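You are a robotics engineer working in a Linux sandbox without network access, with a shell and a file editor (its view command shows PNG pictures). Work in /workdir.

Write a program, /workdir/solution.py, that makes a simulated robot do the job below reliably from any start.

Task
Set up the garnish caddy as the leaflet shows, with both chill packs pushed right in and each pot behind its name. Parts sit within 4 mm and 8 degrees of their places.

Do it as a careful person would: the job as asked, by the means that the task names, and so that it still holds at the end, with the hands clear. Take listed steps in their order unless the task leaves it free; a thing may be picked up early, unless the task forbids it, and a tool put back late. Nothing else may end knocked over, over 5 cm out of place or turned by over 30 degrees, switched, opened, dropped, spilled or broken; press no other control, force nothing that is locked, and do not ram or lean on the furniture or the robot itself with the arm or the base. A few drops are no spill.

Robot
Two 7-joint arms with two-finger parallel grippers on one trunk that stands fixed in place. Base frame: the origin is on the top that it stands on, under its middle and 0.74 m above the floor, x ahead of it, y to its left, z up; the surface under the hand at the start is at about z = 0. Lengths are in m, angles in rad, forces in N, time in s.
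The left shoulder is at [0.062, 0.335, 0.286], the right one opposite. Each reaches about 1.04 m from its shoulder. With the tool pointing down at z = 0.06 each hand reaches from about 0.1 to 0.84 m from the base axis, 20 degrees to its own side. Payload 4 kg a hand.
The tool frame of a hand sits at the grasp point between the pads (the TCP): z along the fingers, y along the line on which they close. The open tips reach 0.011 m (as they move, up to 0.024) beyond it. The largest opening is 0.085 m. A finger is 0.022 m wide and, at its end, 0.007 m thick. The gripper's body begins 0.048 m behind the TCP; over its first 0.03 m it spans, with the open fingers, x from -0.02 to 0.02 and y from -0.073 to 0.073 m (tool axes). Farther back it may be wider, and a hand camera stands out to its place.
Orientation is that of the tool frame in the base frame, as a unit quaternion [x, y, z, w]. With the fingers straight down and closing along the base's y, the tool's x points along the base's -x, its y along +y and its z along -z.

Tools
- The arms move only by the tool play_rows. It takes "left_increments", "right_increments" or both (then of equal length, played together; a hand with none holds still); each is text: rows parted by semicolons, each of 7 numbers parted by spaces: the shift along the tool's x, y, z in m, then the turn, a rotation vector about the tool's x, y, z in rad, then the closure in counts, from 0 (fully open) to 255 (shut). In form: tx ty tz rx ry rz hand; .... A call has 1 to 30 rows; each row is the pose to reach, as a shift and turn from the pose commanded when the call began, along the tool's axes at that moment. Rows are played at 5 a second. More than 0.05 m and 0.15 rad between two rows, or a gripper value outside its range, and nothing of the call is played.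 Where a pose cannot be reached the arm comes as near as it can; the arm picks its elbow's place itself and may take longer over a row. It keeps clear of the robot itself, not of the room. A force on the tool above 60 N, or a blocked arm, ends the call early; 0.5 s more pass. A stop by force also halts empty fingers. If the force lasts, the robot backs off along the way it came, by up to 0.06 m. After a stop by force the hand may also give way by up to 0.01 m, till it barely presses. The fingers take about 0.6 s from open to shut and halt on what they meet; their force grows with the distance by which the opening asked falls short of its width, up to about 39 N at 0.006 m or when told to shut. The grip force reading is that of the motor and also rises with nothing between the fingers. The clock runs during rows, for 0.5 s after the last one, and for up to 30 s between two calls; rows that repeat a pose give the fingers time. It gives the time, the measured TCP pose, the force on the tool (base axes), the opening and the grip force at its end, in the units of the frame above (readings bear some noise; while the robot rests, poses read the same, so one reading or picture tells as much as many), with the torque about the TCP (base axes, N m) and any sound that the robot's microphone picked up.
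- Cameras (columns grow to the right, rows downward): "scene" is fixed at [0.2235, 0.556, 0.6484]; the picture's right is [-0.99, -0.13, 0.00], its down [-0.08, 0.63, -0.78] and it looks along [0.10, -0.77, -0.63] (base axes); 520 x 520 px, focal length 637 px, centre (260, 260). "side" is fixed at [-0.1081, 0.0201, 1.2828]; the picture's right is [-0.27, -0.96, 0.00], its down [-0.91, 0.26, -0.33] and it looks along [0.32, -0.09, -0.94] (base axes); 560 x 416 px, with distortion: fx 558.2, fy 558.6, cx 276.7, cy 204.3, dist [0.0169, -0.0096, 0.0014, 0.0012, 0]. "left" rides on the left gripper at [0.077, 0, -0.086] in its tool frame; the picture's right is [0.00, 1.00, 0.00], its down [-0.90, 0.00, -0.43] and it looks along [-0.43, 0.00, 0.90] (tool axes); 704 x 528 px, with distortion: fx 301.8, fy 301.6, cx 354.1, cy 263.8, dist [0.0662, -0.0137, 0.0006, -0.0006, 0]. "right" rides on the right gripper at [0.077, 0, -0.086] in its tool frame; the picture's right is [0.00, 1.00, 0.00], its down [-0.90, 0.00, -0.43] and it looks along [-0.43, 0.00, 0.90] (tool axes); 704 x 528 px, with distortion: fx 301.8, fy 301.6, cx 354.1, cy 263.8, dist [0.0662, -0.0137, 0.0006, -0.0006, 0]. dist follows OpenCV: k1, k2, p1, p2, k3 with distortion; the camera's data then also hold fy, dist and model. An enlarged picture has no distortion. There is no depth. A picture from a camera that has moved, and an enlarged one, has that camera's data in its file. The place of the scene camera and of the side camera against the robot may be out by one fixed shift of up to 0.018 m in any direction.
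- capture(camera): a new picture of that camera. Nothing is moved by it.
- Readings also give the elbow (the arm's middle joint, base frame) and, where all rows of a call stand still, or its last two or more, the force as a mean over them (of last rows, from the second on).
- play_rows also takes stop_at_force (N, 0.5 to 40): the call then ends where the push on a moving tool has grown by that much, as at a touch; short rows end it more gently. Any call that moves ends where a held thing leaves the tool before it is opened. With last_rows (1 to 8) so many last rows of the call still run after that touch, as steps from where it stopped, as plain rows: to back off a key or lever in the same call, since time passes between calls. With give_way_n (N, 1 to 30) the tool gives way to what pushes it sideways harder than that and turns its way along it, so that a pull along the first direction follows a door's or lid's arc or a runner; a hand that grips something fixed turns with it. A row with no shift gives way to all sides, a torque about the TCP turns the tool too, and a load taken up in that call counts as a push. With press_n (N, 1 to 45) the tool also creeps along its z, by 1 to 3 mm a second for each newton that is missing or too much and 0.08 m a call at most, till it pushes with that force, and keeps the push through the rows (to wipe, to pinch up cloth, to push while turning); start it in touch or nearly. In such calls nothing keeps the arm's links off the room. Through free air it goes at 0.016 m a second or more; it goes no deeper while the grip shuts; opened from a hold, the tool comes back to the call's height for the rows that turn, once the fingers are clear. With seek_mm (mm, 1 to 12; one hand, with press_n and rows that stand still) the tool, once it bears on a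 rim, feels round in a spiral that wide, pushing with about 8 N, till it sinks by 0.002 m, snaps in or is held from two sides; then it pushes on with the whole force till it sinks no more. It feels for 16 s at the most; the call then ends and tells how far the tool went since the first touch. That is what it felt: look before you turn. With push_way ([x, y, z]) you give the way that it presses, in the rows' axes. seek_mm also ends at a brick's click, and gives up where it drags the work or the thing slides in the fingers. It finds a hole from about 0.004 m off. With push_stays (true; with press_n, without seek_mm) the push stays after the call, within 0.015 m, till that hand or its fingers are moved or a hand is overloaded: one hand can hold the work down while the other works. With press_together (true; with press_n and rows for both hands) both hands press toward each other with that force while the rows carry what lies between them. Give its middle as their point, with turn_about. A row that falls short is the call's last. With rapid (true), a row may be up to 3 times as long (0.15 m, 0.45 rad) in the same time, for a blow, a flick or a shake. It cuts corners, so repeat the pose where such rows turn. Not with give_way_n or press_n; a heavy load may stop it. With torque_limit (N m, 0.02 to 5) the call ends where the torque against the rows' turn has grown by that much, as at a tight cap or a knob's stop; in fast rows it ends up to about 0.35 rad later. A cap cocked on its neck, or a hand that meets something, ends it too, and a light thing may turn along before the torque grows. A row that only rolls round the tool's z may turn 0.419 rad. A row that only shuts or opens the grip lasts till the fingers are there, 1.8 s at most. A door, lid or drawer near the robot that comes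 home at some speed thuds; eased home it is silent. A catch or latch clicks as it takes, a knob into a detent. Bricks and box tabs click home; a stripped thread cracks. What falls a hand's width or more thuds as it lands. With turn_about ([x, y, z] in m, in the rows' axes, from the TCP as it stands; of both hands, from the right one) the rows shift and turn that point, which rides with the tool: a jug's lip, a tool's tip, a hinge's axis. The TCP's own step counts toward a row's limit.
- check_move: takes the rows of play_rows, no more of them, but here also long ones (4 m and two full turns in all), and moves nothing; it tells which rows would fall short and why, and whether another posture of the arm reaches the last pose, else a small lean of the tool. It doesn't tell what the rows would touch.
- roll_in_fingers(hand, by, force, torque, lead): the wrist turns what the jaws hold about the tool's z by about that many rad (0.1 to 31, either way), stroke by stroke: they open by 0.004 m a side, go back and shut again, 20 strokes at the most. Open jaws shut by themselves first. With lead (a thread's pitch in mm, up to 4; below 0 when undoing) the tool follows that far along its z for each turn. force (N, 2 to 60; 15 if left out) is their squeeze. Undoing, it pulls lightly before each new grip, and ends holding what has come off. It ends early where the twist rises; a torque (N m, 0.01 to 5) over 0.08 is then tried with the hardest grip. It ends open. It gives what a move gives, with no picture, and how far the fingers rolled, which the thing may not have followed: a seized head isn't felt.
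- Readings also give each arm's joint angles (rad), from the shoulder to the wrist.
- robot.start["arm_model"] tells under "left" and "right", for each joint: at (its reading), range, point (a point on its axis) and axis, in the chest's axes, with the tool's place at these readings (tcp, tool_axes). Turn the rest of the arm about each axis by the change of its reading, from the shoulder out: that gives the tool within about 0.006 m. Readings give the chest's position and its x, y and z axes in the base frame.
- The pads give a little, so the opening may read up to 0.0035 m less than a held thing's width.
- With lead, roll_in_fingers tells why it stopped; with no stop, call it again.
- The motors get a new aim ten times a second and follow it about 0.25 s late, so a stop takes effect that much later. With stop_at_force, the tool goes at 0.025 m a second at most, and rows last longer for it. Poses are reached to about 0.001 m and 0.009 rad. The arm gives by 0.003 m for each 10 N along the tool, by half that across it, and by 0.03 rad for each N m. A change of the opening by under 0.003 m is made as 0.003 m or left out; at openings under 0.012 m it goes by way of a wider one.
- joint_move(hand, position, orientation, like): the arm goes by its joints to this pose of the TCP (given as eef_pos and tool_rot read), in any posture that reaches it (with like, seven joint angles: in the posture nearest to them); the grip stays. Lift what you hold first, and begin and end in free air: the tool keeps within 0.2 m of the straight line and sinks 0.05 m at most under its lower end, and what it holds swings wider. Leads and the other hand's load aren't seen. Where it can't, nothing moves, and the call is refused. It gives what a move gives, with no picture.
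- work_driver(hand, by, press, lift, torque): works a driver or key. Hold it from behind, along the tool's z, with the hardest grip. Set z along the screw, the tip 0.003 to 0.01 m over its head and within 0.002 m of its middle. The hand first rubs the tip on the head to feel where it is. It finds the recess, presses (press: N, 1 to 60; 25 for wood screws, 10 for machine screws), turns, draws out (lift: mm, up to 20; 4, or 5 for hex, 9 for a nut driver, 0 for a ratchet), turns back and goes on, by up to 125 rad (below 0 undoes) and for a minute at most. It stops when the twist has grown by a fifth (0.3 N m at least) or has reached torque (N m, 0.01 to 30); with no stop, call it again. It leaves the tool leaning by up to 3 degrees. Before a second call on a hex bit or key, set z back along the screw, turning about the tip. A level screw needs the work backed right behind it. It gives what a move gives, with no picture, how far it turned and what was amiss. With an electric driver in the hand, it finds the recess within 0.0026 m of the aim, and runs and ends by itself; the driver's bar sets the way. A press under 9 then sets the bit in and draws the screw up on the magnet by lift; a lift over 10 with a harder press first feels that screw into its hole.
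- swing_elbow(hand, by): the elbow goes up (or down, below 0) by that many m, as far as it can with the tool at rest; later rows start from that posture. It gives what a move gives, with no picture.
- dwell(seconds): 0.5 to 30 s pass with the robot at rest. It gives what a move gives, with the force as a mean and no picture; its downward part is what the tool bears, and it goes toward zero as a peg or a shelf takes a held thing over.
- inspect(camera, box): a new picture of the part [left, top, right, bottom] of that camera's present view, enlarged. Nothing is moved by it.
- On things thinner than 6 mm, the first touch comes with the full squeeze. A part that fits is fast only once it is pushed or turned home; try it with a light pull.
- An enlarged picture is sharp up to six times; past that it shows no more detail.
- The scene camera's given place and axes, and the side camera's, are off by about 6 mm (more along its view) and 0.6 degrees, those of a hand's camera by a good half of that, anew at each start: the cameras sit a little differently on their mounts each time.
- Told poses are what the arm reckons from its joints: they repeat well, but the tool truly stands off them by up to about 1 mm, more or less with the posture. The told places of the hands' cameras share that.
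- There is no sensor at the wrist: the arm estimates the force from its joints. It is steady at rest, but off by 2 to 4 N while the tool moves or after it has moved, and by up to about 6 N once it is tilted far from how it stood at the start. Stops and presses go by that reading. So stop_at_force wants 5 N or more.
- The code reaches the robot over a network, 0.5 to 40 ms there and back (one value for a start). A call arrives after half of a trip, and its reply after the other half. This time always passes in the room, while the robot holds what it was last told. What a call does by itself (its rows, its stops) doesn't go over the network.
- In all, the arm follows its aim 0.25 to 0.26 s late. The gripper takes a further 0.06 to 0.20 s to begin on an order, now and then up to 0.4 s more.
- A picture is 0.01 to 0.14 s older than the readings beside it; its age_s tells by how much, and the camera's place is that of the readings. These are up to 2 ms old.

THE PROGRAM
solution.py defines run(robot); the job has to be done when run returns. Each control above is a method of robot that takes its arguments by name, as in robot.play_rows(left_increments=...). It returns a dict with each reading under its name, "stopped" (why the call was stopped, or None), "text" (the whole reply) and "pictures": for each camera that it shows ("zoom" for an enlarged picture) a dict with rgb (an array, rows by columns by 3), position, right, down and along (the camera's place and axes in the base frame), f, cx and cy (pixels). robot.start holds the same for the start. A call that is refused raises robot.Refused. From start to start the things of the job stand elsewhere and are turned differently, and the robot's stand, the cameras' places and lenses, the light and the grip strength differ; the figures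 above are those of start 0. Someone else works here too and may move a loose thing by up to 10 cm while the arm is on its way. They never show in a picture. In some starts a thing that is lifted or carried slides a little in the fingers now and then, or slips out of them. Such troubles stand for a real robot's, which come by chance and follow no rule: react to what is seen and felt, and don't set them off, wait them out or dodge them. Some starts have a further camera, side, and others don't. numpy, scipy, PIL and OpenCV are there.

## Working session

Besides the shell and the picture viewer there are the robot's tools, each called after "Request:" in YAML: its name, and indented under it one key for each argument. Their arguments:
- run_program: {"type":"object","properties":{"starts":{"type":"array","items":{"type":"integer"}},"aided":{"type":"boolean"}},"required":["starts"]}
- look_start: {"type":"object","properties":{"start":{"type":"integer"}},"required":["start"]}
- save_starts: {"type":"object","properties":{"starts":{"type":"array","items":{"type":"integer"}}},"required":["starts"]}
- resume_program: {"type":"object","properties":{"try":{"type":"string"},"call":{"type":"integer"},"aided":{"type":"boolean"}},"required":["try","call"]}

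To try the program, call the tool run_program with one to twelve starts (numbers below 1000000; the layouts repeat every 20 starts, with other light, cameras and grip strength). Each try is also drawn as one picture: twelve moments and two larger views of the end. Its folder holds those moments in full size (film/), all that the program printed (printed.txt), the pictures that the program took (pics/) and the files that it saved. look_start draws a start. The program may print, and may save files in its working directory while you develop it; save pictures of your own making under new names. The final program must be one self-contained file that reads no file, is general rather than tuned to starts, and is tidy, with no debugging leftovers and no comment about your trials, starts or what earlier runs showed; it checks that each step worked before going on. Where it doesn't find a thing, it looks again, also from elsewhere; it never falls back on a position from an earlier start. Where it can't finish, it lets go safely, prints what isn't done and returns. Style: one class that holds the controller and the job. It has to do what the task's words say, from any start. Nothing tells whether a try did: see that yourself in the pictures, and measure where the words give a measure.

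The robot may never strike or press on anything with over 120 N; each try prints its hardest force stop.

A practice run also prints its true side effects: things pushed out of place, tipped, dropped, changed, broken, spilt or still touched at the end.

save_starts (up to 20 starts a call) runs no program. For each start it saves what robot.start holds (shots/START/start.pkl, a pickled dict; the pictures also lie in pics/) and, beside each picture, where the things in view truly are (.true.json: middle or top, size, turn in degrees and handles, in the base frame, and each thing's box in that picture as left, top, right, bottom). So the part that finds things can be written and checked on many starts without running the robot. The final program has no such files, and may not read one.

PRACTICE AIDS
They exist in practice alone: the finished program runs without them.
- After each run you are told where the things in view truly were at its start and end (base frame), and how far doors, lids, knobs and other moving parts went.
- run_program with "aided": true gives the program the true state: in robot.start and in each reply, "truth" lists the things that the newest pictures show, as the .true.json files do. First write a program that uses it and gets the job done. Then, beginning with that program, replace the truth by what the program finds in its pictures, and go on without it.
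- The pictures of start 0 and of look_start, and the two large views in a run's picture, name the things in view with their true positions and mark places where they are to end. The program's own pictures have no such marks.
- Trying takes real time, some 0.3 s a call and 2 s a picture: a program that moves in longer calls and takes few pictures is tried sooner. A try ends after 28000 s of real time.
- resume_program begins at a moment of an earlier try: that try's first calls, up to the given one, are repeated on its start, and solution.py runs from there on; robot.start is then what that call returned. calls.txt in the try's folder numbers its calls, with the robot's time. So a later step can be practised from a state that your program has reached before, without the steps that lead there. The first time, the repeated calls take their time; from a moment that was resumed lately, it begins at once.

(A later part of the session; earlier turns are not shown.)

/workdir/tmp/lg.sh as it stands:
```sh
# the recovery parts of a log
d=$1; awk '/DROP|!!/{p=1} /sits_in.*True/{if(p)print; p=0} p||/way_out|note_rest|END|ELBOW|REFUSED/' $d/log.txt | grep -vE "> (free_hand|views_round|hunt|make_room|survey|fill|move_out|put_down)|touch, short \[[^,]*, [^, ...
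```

```bash
cd /workdir && for s in 24 46 33 31; do echo "=== $s"; W=200 N=$([ $s = 33 ] && echo 40 || echo 22) bash tmp/lg.sh runs/015_start$s; tail -1 runs/015_start$s/log.txt; done
```

```text
=== 24
[23 59s] way_out pick cup cpu 3.4 ('left' 'w' 29.3 'lean 0' 'tool' [ 179.36 -101.45 39.82 -124.94 -0.  180. ]) 'grip' [ 0.  0.  27.81 -135.  -0.  -180. ]) 'goal' [ 416.48 -244.84 12.  0.19 0.  0. ]) '
[59 159s] note_rest pick cup [ 416.75 -245.14 12. -5.15 0. 0. ] tilt 0 upright None true-est [0.3 0.1 0. ] tilt 0
[63 174s] !! pick ('the fingers met something over the chill pack')
[68 190s] upd chill pack [ 200.63 -259.23 11.97 -93.45] was [ 225.23 -332.18 11.77 -94.15]
[68 190s] > pick left chill pack
[68 190s] way_out chill pack cpu 2.4 ('left' 'w' 62 'lean 0' 'tool' [ 214.83 -223.02 34.11 -93.45 0.  180. ]) 'grip' [ 37.  12.  22.14 0.  0.  180. ]) 'goal' [ 216.67 -305.49 12.  -89.81 0.  0. ]) 'ro
[78 211s] shut_on chill pack w 61.9
[82 214s] check_grip chill pack [0.93 0.96] true-est [ 0.7 0.5 -0.6] tilt 0
[90 230s] upd chill pack [ 216.13 -305.82 11.85 -90.34] was [ 343.57 -333.33 11.98 -86.54]
[100 260s] fallen_pose 5 views [ 343.06 -334.08 11.85 -86.23 0.78 -0.44] cpu 15.3
[118 344s] fallen_pose 5 views [ 343.07 -333.69 12.08 -86.28 0.34 -0.2 ] cpu 0.2
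[118 344s] note_rest chill pack [ 343.11 -333.73 12. -86.28 0. 0. ] tilt 0 upright None true-est [-0.1 -0.3 0. ] tilt 0
[118 344s] way_out chill pack cpu 1.8 ('left' 'w' 62 'lean 15' 'tool' [ 357.24 -366.22 32.37 -86.28 -15.  180. ]) 'grip' [-37.48 12.  11.05 0.  -15.  180. ]) 'goal' [ 336.67 -305.1  12.  -119.81 0.  0
[129 369s] shut_on chill pack w 61.9
[133 373s] check_grip chill pack SLID [ 0. 0.5 -1.5 0.2 0.4 0. ] [0.67 0.92 0.92 0.92 0.92 0.92 0.92] true-est [ 1.4 0.2 -0.9] tilt 0
[155 442s] fallen_pose 5 views [ 336.15 -305.95 11.92 -119.57 0.33 -0.63] cpu 0.1
[155 442s] note_rest chill pack [ 336.2 -306.03 12. -119.57 0. 0. ] tilt 0 upright None true-est [-0.2 0. 0. ] tilt 0
[163 453s] < pick left grip [ 35.17 -0.13 25.63 89.92 -0.5 -179.9 ] sup 0.90/1.00 true-est [ 0.1 0.4 -0.4] tilt 0 w 24.1
[167 458s] check_grip chill pack [0.94 0.94] true-est [ 0.6 0.3 -1. ] tilt 0
[172 467s] > pick left chill pack
[182 478s] < pick left grip [ 35.32 -0.05 25.16 89.87 0.23 179.89] sup 0.91/1.00 true-est [-0.2 0.1 -0.2] tilt 0 w 24.1
[186 480s] check_grip chill pack [0.91 0.91] true-est [-0.1 0.2 -0.5] tilt 0
[433 1126s] END real 1631 cpu 230
=== 46
[23 60s] way_out pick cup cpu 3.5 ('left' 'w' 29.3 'lean 0' 'tool' [ 297.75 -102.78 39.81 -169.94 0.  -180. ]) 'grip' [ 0.  0.  27.81 -180.  0.  -180. ]) 'goal' [ 467.54 -208.34 12.  -0.17 0.  0. ]) '
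[59 167s] note_rest pick cup [ 466.89 -208.83 12. 5.15 0. 0. ] tilt 0 upright None true-est [ 0.1 -0.2 0. ] tilt 0
[186 373s] DROP divider [412. 170. 116.] lean 12
[187 374s] !! fill ('the divider slipped out of the fingers')
[207 436s] fallen_pose 5 views [447.61 167.81 33.79 40. -85.33 -38.54] cpu 6.1
[207 436s] note_rest divider [447.61 167.81 33.79 40. -85.33 -38.54] tilt 86 askew None true-est [ 0.3 0.7 -1.2] tilt 90
[207 436s] way_out divider cpu 0.9 None
[207 436s] !! make_room ('there is no room to take the divider')
[225 497s] fallen_pose 5 views [448.55 167.58 34.63 60.95 -86.19 -60.3 ] cpu 0.5
[225 497s] note_rest divider [448.55 167.58 34.63 60.95 -86.19 -60.3 ] tilt 88 askew None true-est [-0.6 0.6 -1.4] tilt 90
[225 497s] way_out divider cpu 1.2 None
[225 497s] !! make_room ('there is no room to take the divider')
[243 554s] fallen_pose 5 views [448.33 167.69 34.12 41.41 -85.59 -40.66] cpu 0.3
[243 554s] note_rest divider [448.33 167.69 34.12 41.41 -85.59 -40.66] tilt 87 askew None true-est [-0.4 0.6 -1.4] tilt 90
[243 554s] way_out divider cpu 0.9 None
[243 554s] !! make_room ('there is no room to take the divider')
[261 609s] fallen_pose 5 views [448.21 167.65 33.2 28.29 -84.92 -27.77] cpu 0.3
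[261 609s] note_rest divider [448.21 167.65 33.2 28.29 -84.92 -27.77] tilt 86 askew None true-est [-0.3 0.5 -0.9] tilt 90
[261 609s] way_out divider cpu 1.0 None
[261 609s] !! make_room ('there is no room to take the divider')
[279 666s] fallen_pose 5 views [448.38 167.82 34.16 54.18 -85.48 -53.41] cpu 0.5
[279 666s] note_rest divider [448.38 167.82 34.16 54.18 -85.48 -53.41] tilt 87 askew None true-est [-0.4 0.4 -1.2] tilt 90
[318 800s] END real 1242 cpu 156
=== 33
[23 60s] way_out pick cup cpu 3.2 ('left' 'w' 29.3 'lean 0' 'tool' [ 229.26 -165.21 39.81 -168.97 -0.  180. ]) 'grip' [ 0.  0.  27.81 -180.  0.  -180. ]) 'goal' [ 444.13 -217.6  12.  -0.13 0.  0. ]) '
[59 168s] note_rest pick cup [ 444.17 -218.73 12. -6.87 0. 0. ] tilt 0 upright None true-est [0.8 0.7 0. ] tilt 0
[147 327s] !! pick ('the fingers met something over the chill pack')
[152 342s] upd chill pack [244.84 -21.56 12.03 -87.62] was [278.33 9.87 11.94 -90.11]
[152 342s] > pick right chill pack
[164 371s] < pick right grip [ 34.04 -0.1 26.6 89.94 -0. 179.89] sup 0.92/1.00 true-est [-0.4 0. -0.1] tilt 0 w 24.0
[168 375s] check_grip chill pack [0.89 0.89] true-est [-0.3 -0.8 -0.8] tilt 0
[173 384s] > pick right chill pack
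[184 397s] < pick right grip [ 34.5 0.12 26.1 90.15 0.46 179.89] sup 0.88/1.00 true-est [-0.6 -0.5 -0.4] tilt 0 w 24.0
[188 400s] check_grip chill pack [0.87 0.87] true-est [-0.2 -0.8 -0.5] tilt 0
[199 417s] sits_in chill pack True [-0.1 0.37 -0.35 0.08 0.01 0.23] sup 1.00/0.20
[216 440s] DROP divider [394. 93. 113.] lean 9
[217 442s] !! fill ('the divider slipped out of the fingers')
[237 488s] fallen_pose 5 views [ 357.76 110.3 13.11 -120.65 -88.75 -78.14] cpu 7.0
[237 488s] note_rest divider [ 357.76 110.3 13.92 -120.65 -88.75 -78.14] tilt 90 askew None true-est [-0.6 -0.2 -0. ] tilt 90
[237 488s] way_out divider cpu 2.3 None
[237 488s] way_out onion pot cpu 1.8 ('right' 'w' 48 'lean 0' 'tool' [ 331.11 117.13 38.68 -98.68 -0.  -180. ]) 'grip' [ 0.  0.  26.52 -90.  0.  180. ]) 'goal' [244.53 -37.16 12.  29.87 0.  0. ]) 'roo
[248 530s] shut_on onion pot w 48.0
[252 534s] check_grip onion pot [0.94 0.93] true-est [0.3 0.6 0.5] tilt 0
[275 584s] fallen_pose 5 views [245. -36.94 13.33 29.36 -0.05 0.11] cpu 0.1
[275 584s] note_rest onion pot [245.01 -36.99 12. 29.36 0. 0. ] tilt 0 upright None true-est [-1. -0. 0.] tilt 0
[275 584s] way_out divider cpu 2.1 ('right' 'w' 44 'lean 1' 'tool' [378.38 102.89 34.02 71.21 -1.22 179.74]) 'grip' [ -0.05 -22.  20.  90.  90.  0. ]) 'goal' [ 219.26 -157.11 13.3  179.87 -90.  0. ]) 
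[286 607s] !! move_out ('the fingers did not close on the divider')
[306 656s] fallen_pose 5 views [ 410.29 94.17 13.55 -100.04 -88.98 82.41] cpu 7.7
[306 656s] note_rest divider [ 410.29 94.17 13.81 -100.04 -88.98 82.41] tilt 90 askew None true-est [-1.3 0.2 0.1] tilt 90
[306 656s] way_out divider cpu 2.9 ('right' 'w' 44 'lean 1' 'tool' [ 389.27 100.52 33.92 72.37 -1.01 -179.87]) 'grip' [ -0.04 22.  20.06 -90.  90.  0. ]) 'goal' [ 265.94 -144.71 13.3  29.87 -90.  0. ]
[317 687s] !! move_out ('the fingers did not close on the divider')
[337 739s] fallen_pose 5 views [ 362.04 110.86 13.62 -117.34 -89.14 -80.46] cpu 0.4
[337 739s] note_rest divider [ 362.04 110.86 13.73 -117.34 -89.14 -80.46] tilt 90 askew None true-est [-1. 0.9 0.2] tilt 90
[337 739s] way_out divider cpu 2.5 ('right' 'w' 44 'lean 1' 'tool' [382.86 103.91 33.89 72.21 -0.85 179.86]) 'grip' [ -0.04 -22.  20.11 90.  90.  0. ]) 'goal' [ 219.26 -157.11 13.3  179.87 -90.  0. ])
[348 762s] shut_on divider w 44.1
[352 767s] check_grip divider [0.94 0.96] true-est [ 1.1 -0.9 0.7] tilt 90
[374 826s] fallen_pose 5 views [ 263.07 -156.55 14.24 -65.86 -89.22 65.91] cpu 0.1
[374 826s] note_rest divider [ 263.07 -156.55 13.66 -65.86 -89.22 65.91] tilt 90 askew None true-est [-0.1 0.6 0.2] tilt 90
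[374 826s] way_out divider cpu 1.3 ('right' 'w' 58 'lean 30' 'tool' [ 240.68 -156.83 34.47 0.46 30.32 -179.17]) 'grip' [ 29.83 0.  6.67 -180.  60.  0. ]) 'goal' [ 244.08 -237.16 56.  89.87 0.  -180. ]
[384 851s] !! move_out ('the fingers met something by the divider')
[404 902s] fallen_pose 5 views [ 219.14 -156.46 14.07 -95.57 -89.53 -84.3 ] cpu 0.2
[404 902s] note_rest divider [ 219.14 -156.46 13.54 -95.57 -89.53 -84.3 ] tilt 90 askew None true-est [-0.1 0.4 0.4] tilt 90
[404 902s] way_out divider cpu 1.4 ('right' 'w' 58 'lean 30' 'tool' [ 245.67 -156.57 34.32 0.39 29.95 -179.46]) 'grip' [-12.61 -0.  31.26 180.  60.  180. ]) 'goal' [ 244.08 -237.16 12.  89.87 0.  0. ]
[414 928s] !! move_out ('the fingers met something by the divider')
[549 1268s] END real 1846 cpu 221
=== 31
[23 61s] way_out pick cup cpu 3.0 ('left' 'w' 29.3 'lean 0' 'tool' [ 248.55 -130.97 39.81 -109.94 0.  180. ]) 'grip' [ 0.  -0.  27.81 -120.  0.  -180. ]) 'goal' [ 486.4  -194.37 12.  -0.05 0.  0. ]) '
[59 162s] note_rest pick cup [ 486.5 -194.58 12. -2.09 0. 0. ] tilt 0 upright None true-est [-0.5 0.6 0. ] tilt 0
[74 186s] DROP chill pack [ 274. -284. 99.] lean 9
[75 188s] !! put_down ('the chill pack slipped out of the fingers')
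[79 192s] upd chill pack [ 263.78 -283.07 11.83 -99.92] was [ 410.78 -303.73 11.92 97.08]
[89 223s] fallen_pose 5 views [ 411.58 -303.99 12.2 97.14 -1.07 0.4 ] cpu 13.5
[107 309s] upd chill pack [ 411.84 -303.64 11.84 97.51] was [ 262.7 -283.62 11.95 -99.78]
[107 309s] fallen_pose 5 views [ 264.23 -282.7 12.34 -100.18 0.45 1.68] cpu 15.6
[110 340s] upd chill pack [ 264.04 -283.29 11.94 -99.95] was [ 411.84 -303.64 11.84 97.51]
[123 381s] fallen_pose 5 views [ 411.51 -303.97 11.6 97.15 -0.62 1.03] cpu 12.9
[141 460s] upd chill pack [ 411.74 -304.04 11.83 97.4 ] was [ 264.18 -283.21 11.92 -99.12]
[141 460s] fallen_pose 5 views [ 264.11 -282.58 11.85 -100.03 0.39 0.82] cpu 10.8
[158 538s] fallen_pose 5 views [ 264.29 -282.57 12.14 -100.01 0.94 1.42] cpu 12.7
[161 565s] upd chill pack [ 264.28 -283.46 11.96 -100.04] was [ 411.82 -304.03 11.8 97.31]
[171 594s] fallen_pose 5 views [ 411.54 -303.77 12.08 97.24 -1.02 1.09] cpu 13.1
[189 671s] fallen_pose 5 views None cpu 8.4
[199 710s] upd chill pack [ 409.93 -304.99 11.91 97.28] was [ 262.65 -283.23 11.94 -100.39]
[207 740s] fallen_pose 5 views [ 263.04 -282.76 12.02 -100.55 0.71 0.21] cpu 12.9
[210 767s] upd chill pack [ 263.85 -283.22 11.87 -99.99] was [ 411.21 -304.45 11.98 97.01]
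[220 799s] fallen_pose 5 views [ 411.5 -304.04 12.02 97.09 -0.9 0.95] cpu 16.9
[238 886s] fallen_pose 5 views None cpu 6.9
[256 954s] fallen_pose 5 views None cpu 8.3
[1347 5438s] END real 7383 cpu 1628
```

```bash
cd /workdir; ls; wc -l src/*.py; sed -n 1,420p src/a_head.py
```

```text
__pycache__
base.py
e1.py
e2.py
e3.py
e4.py
kin.py
mk.sh
pics
runs
shots
solution.py
src
src_v13
src_v14
start0
tmp
z.py
  872 src/a_head.py
  947 src/b_job.py
  100 src/c_dev.py
   26 src/d_drop.py
 1945 total
"""Set up the garnish caddy as its leaflet shows.

Lengths are in mm and angles in degrees, except where they pass to or from the robot. A pose is
a 4x4 matrix in the base frame. A thing's own frame sits at the middle of its underside; the
caddy's x runs toward its ring and its y toward its back.
"""
import contextlib
import functools
import itertools
from types import SimpleNamespace as Record

import cv2
import numpy as np
from numpy.linalg import inv, norm
from scipy.ndimage import gaussian_filter, maximum_filter
from scipy.optimize import least_squares
from scipy.spatial.distance import cdist
from scipy.spatial.transform import Rotation

HANDS = ('left', 'right')
BOARD_TOP = 12.0
WALL = -480.0
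UP = np.array([0.0, 0.0, 1.0])


# ---------------------------------------------------------------- geometry

def frame(x=0.0, y=0.0, z=0.0, yaw=0.0, pitch=0.0, roll=0.0):
    pose = np.eye(4)
    pose[:3, :3] = Rotation.from_euler('ZYX', [yaw, pitch, roll], degrees=True).as_matrix()
    pose[:3, 3] = x, y, z
    return pose


def apply(pose, points):
    return np.asarray(points) @ pose[:3, :3].T + pose[:3, 3]


def shifted(pose, shift):
    pose = pose.copy()
    pose[:3, 3] += shift
    return pose


def turned(pose, turn):
    """The pose turned about its own origin by a rotation vector in base axes."""
    pose = pose.copy()
    pose[:3, :3] = Rotation.from_rotvec(turn, degrees=True).as_matrix() @ pose[:3, :3]
    return pose


def difference(pose, origin):
    """Shift and rotation vector, in base axes, that take origin to pose."""
    turn = Rotation.from_matrix(pose[:3, :3] @ origin[:3, :3].T).as_rotvec(degrees=True)
    return pose[:3, 3] - origin[:3, 3], turn


def is_near(pose, other, distance, angle):
    shift, turn = difference(pose, other)
    return norm(shift) < distance and norm(turn) < angle


def spin_of(pose, origin):
    """The part about the vertical of the turn that takes origin to pose."""
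    quaternion = Rotation.from_matrix(pose[:3, :3] @ origin[:3, :3].T).as_quat()
    return wrap(2 * np.degrees(np.arctan2(quaternion[2], quaternion[3])))


def unit(vectors):
    return vectors / np.maximum(norm(vectors, axis=-1, keepdims=True), 1e-9)


def dot(a, b):
    return (a * b).sum(-1)


def wrap(angle):
    return (angle + 180) % 360 - 180


def yaw_of(pose):
    return np.degrees(np.arctan2(pose[1, 0], pose[0, 0]))


def tilt_of(pose):
    return np.degrees(np.arccos(np.clip(pose[2, 2], -1, 1)))


def grid(*axes):
    return np.stack(np.meshgrid(*axes, indexing='ij'), -1).reshape(-1, len(axes)).astype(float)


def box(half_x, half_y, bottom, top, x=0.0, y=0.0):
    return [[x - half_x, y - half_y, bottom], [x + half_x, y + half_y, top]]


def walls(half_x, half_y, thick, bottom, top):
    return [wall for side in (-1, 1) for wall in (
        box(half_x, thick / 2, bottom, top, y=side * (half_y - thick / 2)),
        box(thick / 2, half_y, bottom, top, x=side * (half_x - thick / 2)))]


def skin(boxes, spacing=6.0):
    """Points that cover the surfaces of boxes."""
    points = []
    for low, high in np.asarray(boxes, float):
        full = grid(*(np.linspace(a, b, int((b - a) / spacing) + 2) for a, b in zip(low, high)))
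        points.append(full[((full == low) | (full == high)).any(1)])
    return np.vstack(points)


def gap_to(points, pose, boxes):
    """Distance of each point from the nearest of the boxes at pose, below 0 inside one."""
    local = apply(inv(pose), points)[..., None, :]
    excess = np.maximum(boxes[:, 0] - local, local - boxes[:, 1])
    return (norm(np.maximum(excess, 0), axis=-1) + np.minimum(excess.max(-1), 0)).min(-1)


def least_gap(points, solids):
    """Distance of each point from the table and the nearest of the solids (pose, boxes)."""
    return np.min([gap_to(points, *solid) for solid in solids] + [points[..., 2]], axis=0)


def shaded(points, eye, pose, boxes):
    """Which points the boxes at pose hide from the eye."""
    back = inv(pose)
    local = apply(back, points)
    ray = unit(apply(back, eye) - local)[:, None] + 1e-9
    near = (boxes[:, 0] + 0.3 - local[:, None]) / ray
    far = (boxes[:, 1] - 0.3 - local[:, None]) / ray
    enter, leave = np.minimum(near, far).max(-1), np.maximum(near, far).min(-1)
    return (leave > np.maximum(enter, 1.0)).any(1)


# ---------------------------------------------------------------- the arms and grippers

DOWN = np.diag([-1.0, 1.0, -1.0, 1.0])
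SPARE = 8.0
MOST_LEAN = 63.0


def tip_reach(opening):
    """How far the fingertips stand beyond the TCP."""
    return 24 - 57.15 + np.sqrt(57.15 ** 2 - (opening / 2 - 5.8) ** 2)


def finger_boxes(opening):
    tip, inner = tip_reach(opening), opening / 2
    boxes = [box(20, 73, -78, -48)]
    for side in (-1, 1):
        boxes += [box(11, 3.7, tip - 38, tip, y=side * (inner + 3.7)),
                  box(11, 5, tip - 24, tip - 8, y=side * (inner + 7)),
                  box(13.5, 7.5, tip - 70, tip - 24, y=side * (inner + 8.5)),
                  box(15, 9, tip - 72, tip - 43, y=side * (inner + 22))]
    return np.array(boxes)


WRIST_BOXES = np.array([box(45, 60, -220, -78), box(48, 48, -350, -220),
                        box(25, 45, -130, -76, x=66), box(8, 45, -130, -92, x=94)], float)


@functools.cache
def hand_skin(opening):
    return np.vstack([skin(finger_boxes(opening), 5), skin(WRIST_BOXES, 20)])


@functools.cache
def hand_corners(width):
    """The corners of a hand that is shut on a width, and of one that is opened from it."""
    return skin([*finger_boxes(width), *finger_boxes(width + SPARE), *WRIST_BOXES], 999)


def pinch(width, half_x, half_z, **place):
    """Two opposite faces: their distance, and the plane between them, with y across it."""
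    return Record(width=width, place=frame(**place), half=np.array([half_x, 0, half_z]))


def pinching_tools(shape, pose, floor):
    """Tool poses that take a thing by two faces from above, the fingertips at most touching the
    floor. Those of one family differ by no more than a shift."""
    for faces, angle in itertools.product(shape.pinches, range(0, 360, 15)):
        plane = pose @ faces.place
        if abs(plane[2, 1]) > 0.7 or tilt_of(plane @ frame(pitch=angle) @ DOWN) > MOST_LEAN:
            continue
        tip, upward = tip_reach(faces.width), UP - plane[2, 1] * plane[:3, 1]
        dense = grid(np.linspace(-1, 1, 15), [0], np.linspace(-1, 1, 61)) * faces.half
        anchors = grid(np.linspace(-1, 1, 5), [0], np.linspace(-1, 1, 5))
        anchors = np.unique(anchors * np.maximum(faces.half - 6, 0), axis=0)
        for anchor, depth, yaw in itertools.product(anchors, (4, 10), (0, 180)):
            tool = plane @ frame(*anchor, pitch=angle) @ frame(z=depth - tip, yaw=yaw)
            sunk = -least_gap(apply(tool, hand_corners(faces.width)), [floor]).min()
            tool = shifted(tool, upward / upward[2] * max(0, sunk))
            x, _, z = apply(inv(tool) @ plane, dense).T
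            touched = (np.abs(x) < 11) & (z < tip) & (z > tip - 35)
            area = 4 * faces.half[0] * faces.half[2] * touched.mean()
            gap = gap_to(apply(pose, shape.skin), tool, finger_boxes(faces.width + SPARE)).min()
            if area > 4 and gap > 2:
                lever = apply(plane, dense[touched].mean(0)) - apply(pose, shape.patch[:3])
                yield Record(tool=tool, grip=inv(tool) @ pose, width=faces.width,
                             family=(id(faces), angle, yaw), room=None,
                             cost=400 / np.sqrt(min(area, 200)) + norm(lever))


def grip(width, tip_height, yaw=0.0, y=0.0, play=0.3):
    """How a thing is taken: its width between the pads, the tool's pose in its frame, and how far
    it may be turned in the pads, which square up what has flat sides."""
    return {'width': width, 'play': play,
            'grip': frame(0, y, tip_height + tip_reach(width), yaw) @ DOWN}


def pose_from(position, axes):
    pose = np.eye(4)
    pose[:3, :3] = Rotation.from_matrix(axes).as_matrix()
    pose[:3, 3] = np.asarray(position) * 1000
    return pose


def arm_from(start, hand):
    model = start['arm_model'][hand]
    chest = pose_from(start['chest position'], np.transpose(start['chest axes']))
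    points = apply(chest, np.array(model['point']) * 1000)
    return Record(at=np.array(model['at']), limits=np.array(model['range']), points=points,
                  axes=unit(np.array(model['axis']) @ chest[:3, :3].T), shoulder=points[1],
                  tool=chest @ pose_from(model['tcp'], np.transpose(model['tool_axes'])),
                  side=1 if hand == 'right' else -1)


def arm_at(arm, joints):
    """The tool's pose at these joint angles (rad), and the joints' places and axes."""
    moved, points, axes = np.eye(4), [], []
    for point, axis, angle in zip(arm.points, arm.axes, joints - arm.at):
        points.append(apply(moved, point))
        axes.append(moved[:3, :3] @ axis)
        link = np.eye(4)
        link[:3, :3] = cv2.Rodrigues(axis * angle)[0]
        link[:3, 3] = point - link[:3, :3] @ point
        moved = moved @ link
    return moved @ arm.tool, np.array(points), np.array(axes)


def links(arm, joints):
    """Points along the middle of an arm, and in its camera and knuckles."""
    tool, points, _ = arm_at(arm, joints)
    return np.vstack([*np.linspace(points, np.vstack([points[1:], tool[:3, 3]]), 6),
                      apply(tool, [[65, 0, -100], [0, 30, -55], [0, -30, -55]])])


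def wrist_from_shoulder(arm, tool):
    return apply(tool, [0, 0, -310]) - arm.shoulder


def heading(arm, tool):
    x, y, _ = wrist_from_shoulder(arm, tool)
    return np.degrees(np.arctan2(y, x))


def is_steep(tool):
    return tilt_of(tool @ DOWN) < 20


def solve_joints(arm, tool, swivel):
    """Joint angles (rad) that reach a pose with the third one given and with a margin, or None."""
    way = heading(arm, tool)
    roll = wrap(180 + arm.side * (spin_of(tool, DOWN) - way))
    joints = np.radians([arm.side * way, 17, swivel, 97, 0, 63, roll])
    free = [0, 1, 3, 4, 5, 6]
    for _ in range(30):
        pose, points, axes = arm_at(arm, joints)
        shift, turn = difference(tool, pose)
        error = np.r_[shift / 1000, np.radians(turn)]
        if np.abs(error).max() < 1e-3:
            joints[6] = np.radians(wrap(np.degrees(joints[6])))
            inside = (joints > arm.limits[:, 0] + 0.03) & (joints < arm.limits[:, 1] - 0.03)
            steady = abs(joints[6]) < 2.75 and (joints[5] > 0.4 or tilt_of(tool @ DOWN) < 10)
            return joints if inside.all() and steady and points[:, 1].min() > WALL + 70 else None
        slopes = np.c_[np.cross(axes, pose[:3, 3] - points) / 1000, axes][free].T
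        change = slopes.T @ np.linalg.solve(slopes @ slopes.T + 1e-5 * np.eye(6), error)
        joints[free] += change * min(1, 0.4 / np.abs(change).max())
    return None


def posture(arm, *tools):
    """Joint angles that reach the first pose, and from there the others, with the elbow straight
    up, where it stays clear of the room, or for a leaning tool as near to that as may be; None
    if there are none."""
    if all(252 < norm(wrist_from_shoulder(arm, tool)) < 722 for tool in tools):
        for swivel in [0] if is_steep(tools[0]) else [0, 30, -30, 60, -60]:
            found = [solve_joints(arm, tool, swivel) for tool in tools]
            if all(joints is not None for joints in found) and np.ptp(found, axis=0).max() < 1:
                return found[0]
    return None


def path_of(arm, roll, start, end, pace):
    """Tool poses at most pace apart, from where the last joint stands at roll (rad); the wrist
    turns the way in which it has room."""
    spin = spin_of(end, start)
    far = abs(spin) > 15 or norm((end - start)[:2, 3]) > 80
    if far and (joints := posture(arm, end)) is not None:
        wanted = (arm.side * np.degrees(joints[6] - roll)
                  + wrap(heading(arm, end) - heading(arm, start)))
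        spin += 360 * round((wanted - spin) / 360)
    shift, lean = difference(end, turned(start, spin * UP))
    count = max(1, int(np.ceil(max(norm(shift) / pace, (abs(spin) + norm(lean)) / 7))))
    return [shifted(turned(turned(start, part * spin * UP), part * lean), part * shift)
            for part in np.arange(1, count + 1) / count]


# ---------------------------------------------------------------- what the things look like
# An edge sample holds six vectors: its place; the edge's direction; the normals of the two faces
# that meet there; the mix of R, G and B that drops by about 1 across it; and three traits: that
# it shows whenever its first face does (else only in the outline), the radius by which it is
# rounded off, and that it mirrors things and so may be any change of colour.

def rounded(half_x, half_y, radius=0.0, x=0.0, y=0.0, steps=4):
    """Corners of a rounded rectangle, counter-clockwise."""
    corners = []
    for quarter, (sx, sy) in enumerate([(1, 1), (-1, 1), (-1, -1), (1, -1)]):
        for angle in np.radians(90 * quarter + np.linspace(0, 90, steps + 1)):
            corners.append([x + sx * (half_x - radius) + radius * np.cos(angle),
                            y + sy * (half_y - radius) + radius * np.sin(angle)])
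    corners = np.array(corners)
    return corners[norm(corners - np.roll(corners, 1, 0), axis=1) > 1e-6]


def circle(radius, x=0.0):
    return rounded(radius, radius, radius, x, steps=8)


def edge(start, end, first, second, mix, spacing, traits=(0, 0, 0), least=1):
    start, end = np.asarray(start, float), np.asarray(end, float)
    count = max(least, round(norm(end - start) / spacing))
    return [[start + (k + 0.5) / count * (end - start), unit(end - start), first, second, mix,
             traits] for k in range(count)]


def sides_of(corners, height):
    corners = np.c_[corners, np.full(len(corners), height)]
    ends = np.roll(corners, -1, 0)
    return zip(corners, ends, unit(np.cross(ends - corners, UP)))


def outline(corners, bottom, top, mix, spacing=3.0, bevels=(0, 0)):
    """Edges of an upright prism, with the radii of those on top and, if given, underneath."""
    sides, rise, samples = list(sides_of(corners, top)), UP * (top - bottom), []
    for (start, end, out), (_, _, before) in zip(sides, sides[-1:] + sides):
        samples += edge(start - rise, start, before, out, mix, spacing)
        for drop, normal, bevel in zip((0, rise), (UP, -UP), bevels):
            samples += edge(start - drop, end - drop, normal, out, mix, spacing, (0, bevel, 0))
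    return samples


def face(corners, height, mix, spacing=3.0, least=1, hole=False):
    """Edges of a level face that is brighter than what is seen around it."""
    return [sample for start, end, out in sides_of(corners, height) for sample in
            edge(start, end, UP, -out if hole else out, mix, spacing, (1, 0, 0), least)]


def shape(edges, boxes, tint, patch, **more):
    """tint: ranges of hue, saturation and value; patch: middle and radius of what is so tinted;
    turns, stands: the turns about the vertical, and the others, that leave the thing the same;
    lies: its poses on a side; mouth: half the width and the height of an open top; in_hand,
    fallen: the shape with other edges, for when it is held or lies any way up."""
    boxes = np.array(boxes, float)
    low, high = boxes[:, 0].min(0), boxes[:, 1].max(0)
    return Record(**{'edges': np.array(edges, float), 'boxes': boxes, 'skin': skin(boxes),
                     'middle': (low + high) / 2, 'half': (high - low) / 2,
                     'radius': norm(high - low) / 2, 'tint': tint, 'patch': np.array(patch, float),
                     'opaque': True, 'turns': [frame()], 'stands': [frame()], 'lies': [],
                     'pinches': [], 'mouth': None, 'in_hand': None, 'fallen': None, **more})


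def on_sides(height, turns):
    return {'turns': turns, 'lies': [frame(-25, 0, height, pitch=90) @ turn for turn in turns]}


def with_edges(shape, edges):
    return Record(**{**vars(shape), 'edges': np.array(edges, float)})


METAL = np.array([0.0, 0.2, 0.8]) / 90
DARK = np.array([0.0, -0.5, -0.5]) / 50
SLOTS = (-53.6, 0.0, 53.6)
CELLS = (-80.4, -26.8, 26.8, 80.4)
BAYS = (-54.5, 54.5)
RING = 140.0
LINER_TOP = 55.5


def caddy_shape():
    edges = outline(rounded(113.7, 33.5), 6, 50, DARK, 6, [0])
    ends = [-109.7] + [slot + side * 2.1 for slot in SLOTS for side in (-1, 1)] + [109.7]
    for side in (-1, 1):
        strips = [rounded((b - a) / 2, 1.73, 0, (a + b) / 2, side * 27.32)
                  for a, b in zip(ends[::2], ends[1::2])]
        for strip in strips + [rounded(1.9, 24.5, 0, side * 107.75)]:
            edges += face(strip, LINER_TOP, METAL, 5, least=2)
    edges += face(circle(19, RING), 24, METAL) + face(circle(16.4, RING), 24, METAL, hole=True)
    boxes = ([box(113.7, 33.5, 0, 28), box(18, 18, 0, 23, RING)]
             + walls(113.7, 33.5, 4.1, 28, 50) + walls(109.7, 29.05, 3.5, 28, LINER_TOP))
    return shape(edges, boxes, ((-40, 40), (0.12, 0.7), (15, 95)), (0, 0, 35, 90))


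def pack_shape():
    mix = np.array([-1.0, 0.0, 1.0]) / 110
    edges = outline(rounded(49.5, 31, 6, y=12), 0, 16, mix, 3, (1.2, 1.2))
    edges = [sample for sample in edges if abs(sample[0][0]) > 13 or sample[0][1] > 0]
    edges += [sample for sample in outline(rounded(12, 12, y=-31), 0, 16, mix, 2, (1.2, 1.2))
              if sample[0][1] < -20]
    return shape(edges, [box(49.5, 31, 0, 16, y=12), box(12, 12, 0, 16, y=-31)],
                 ((195, 235), (0.35, 1), (70, 400)), (0, 9, 12, 40),
                 pinches=[pinch(24, 12, 8, y=-31, z=8, yaw=90), pinch(62, 43, 8, y=12, z=8)],
                 **grip(24, 2, yaw=-90, y=-35))


def pot_shape(mix, *tint):
    return shape(outline(rounded(24, 24, 4.5), 0, 50, mix, 3, (0.8, 1.5)),
                 [box(24, 24, 0, 50)], tint, (0, 0, 25, 27),
                 pinches=[pinch(48, 19.5, 25, z=25), pinch(48, 19.5, 25, z=25, yaw=90),
                          pinch(50, 22, 22, z=25, roll=90)], mouth=(17, 48),
```

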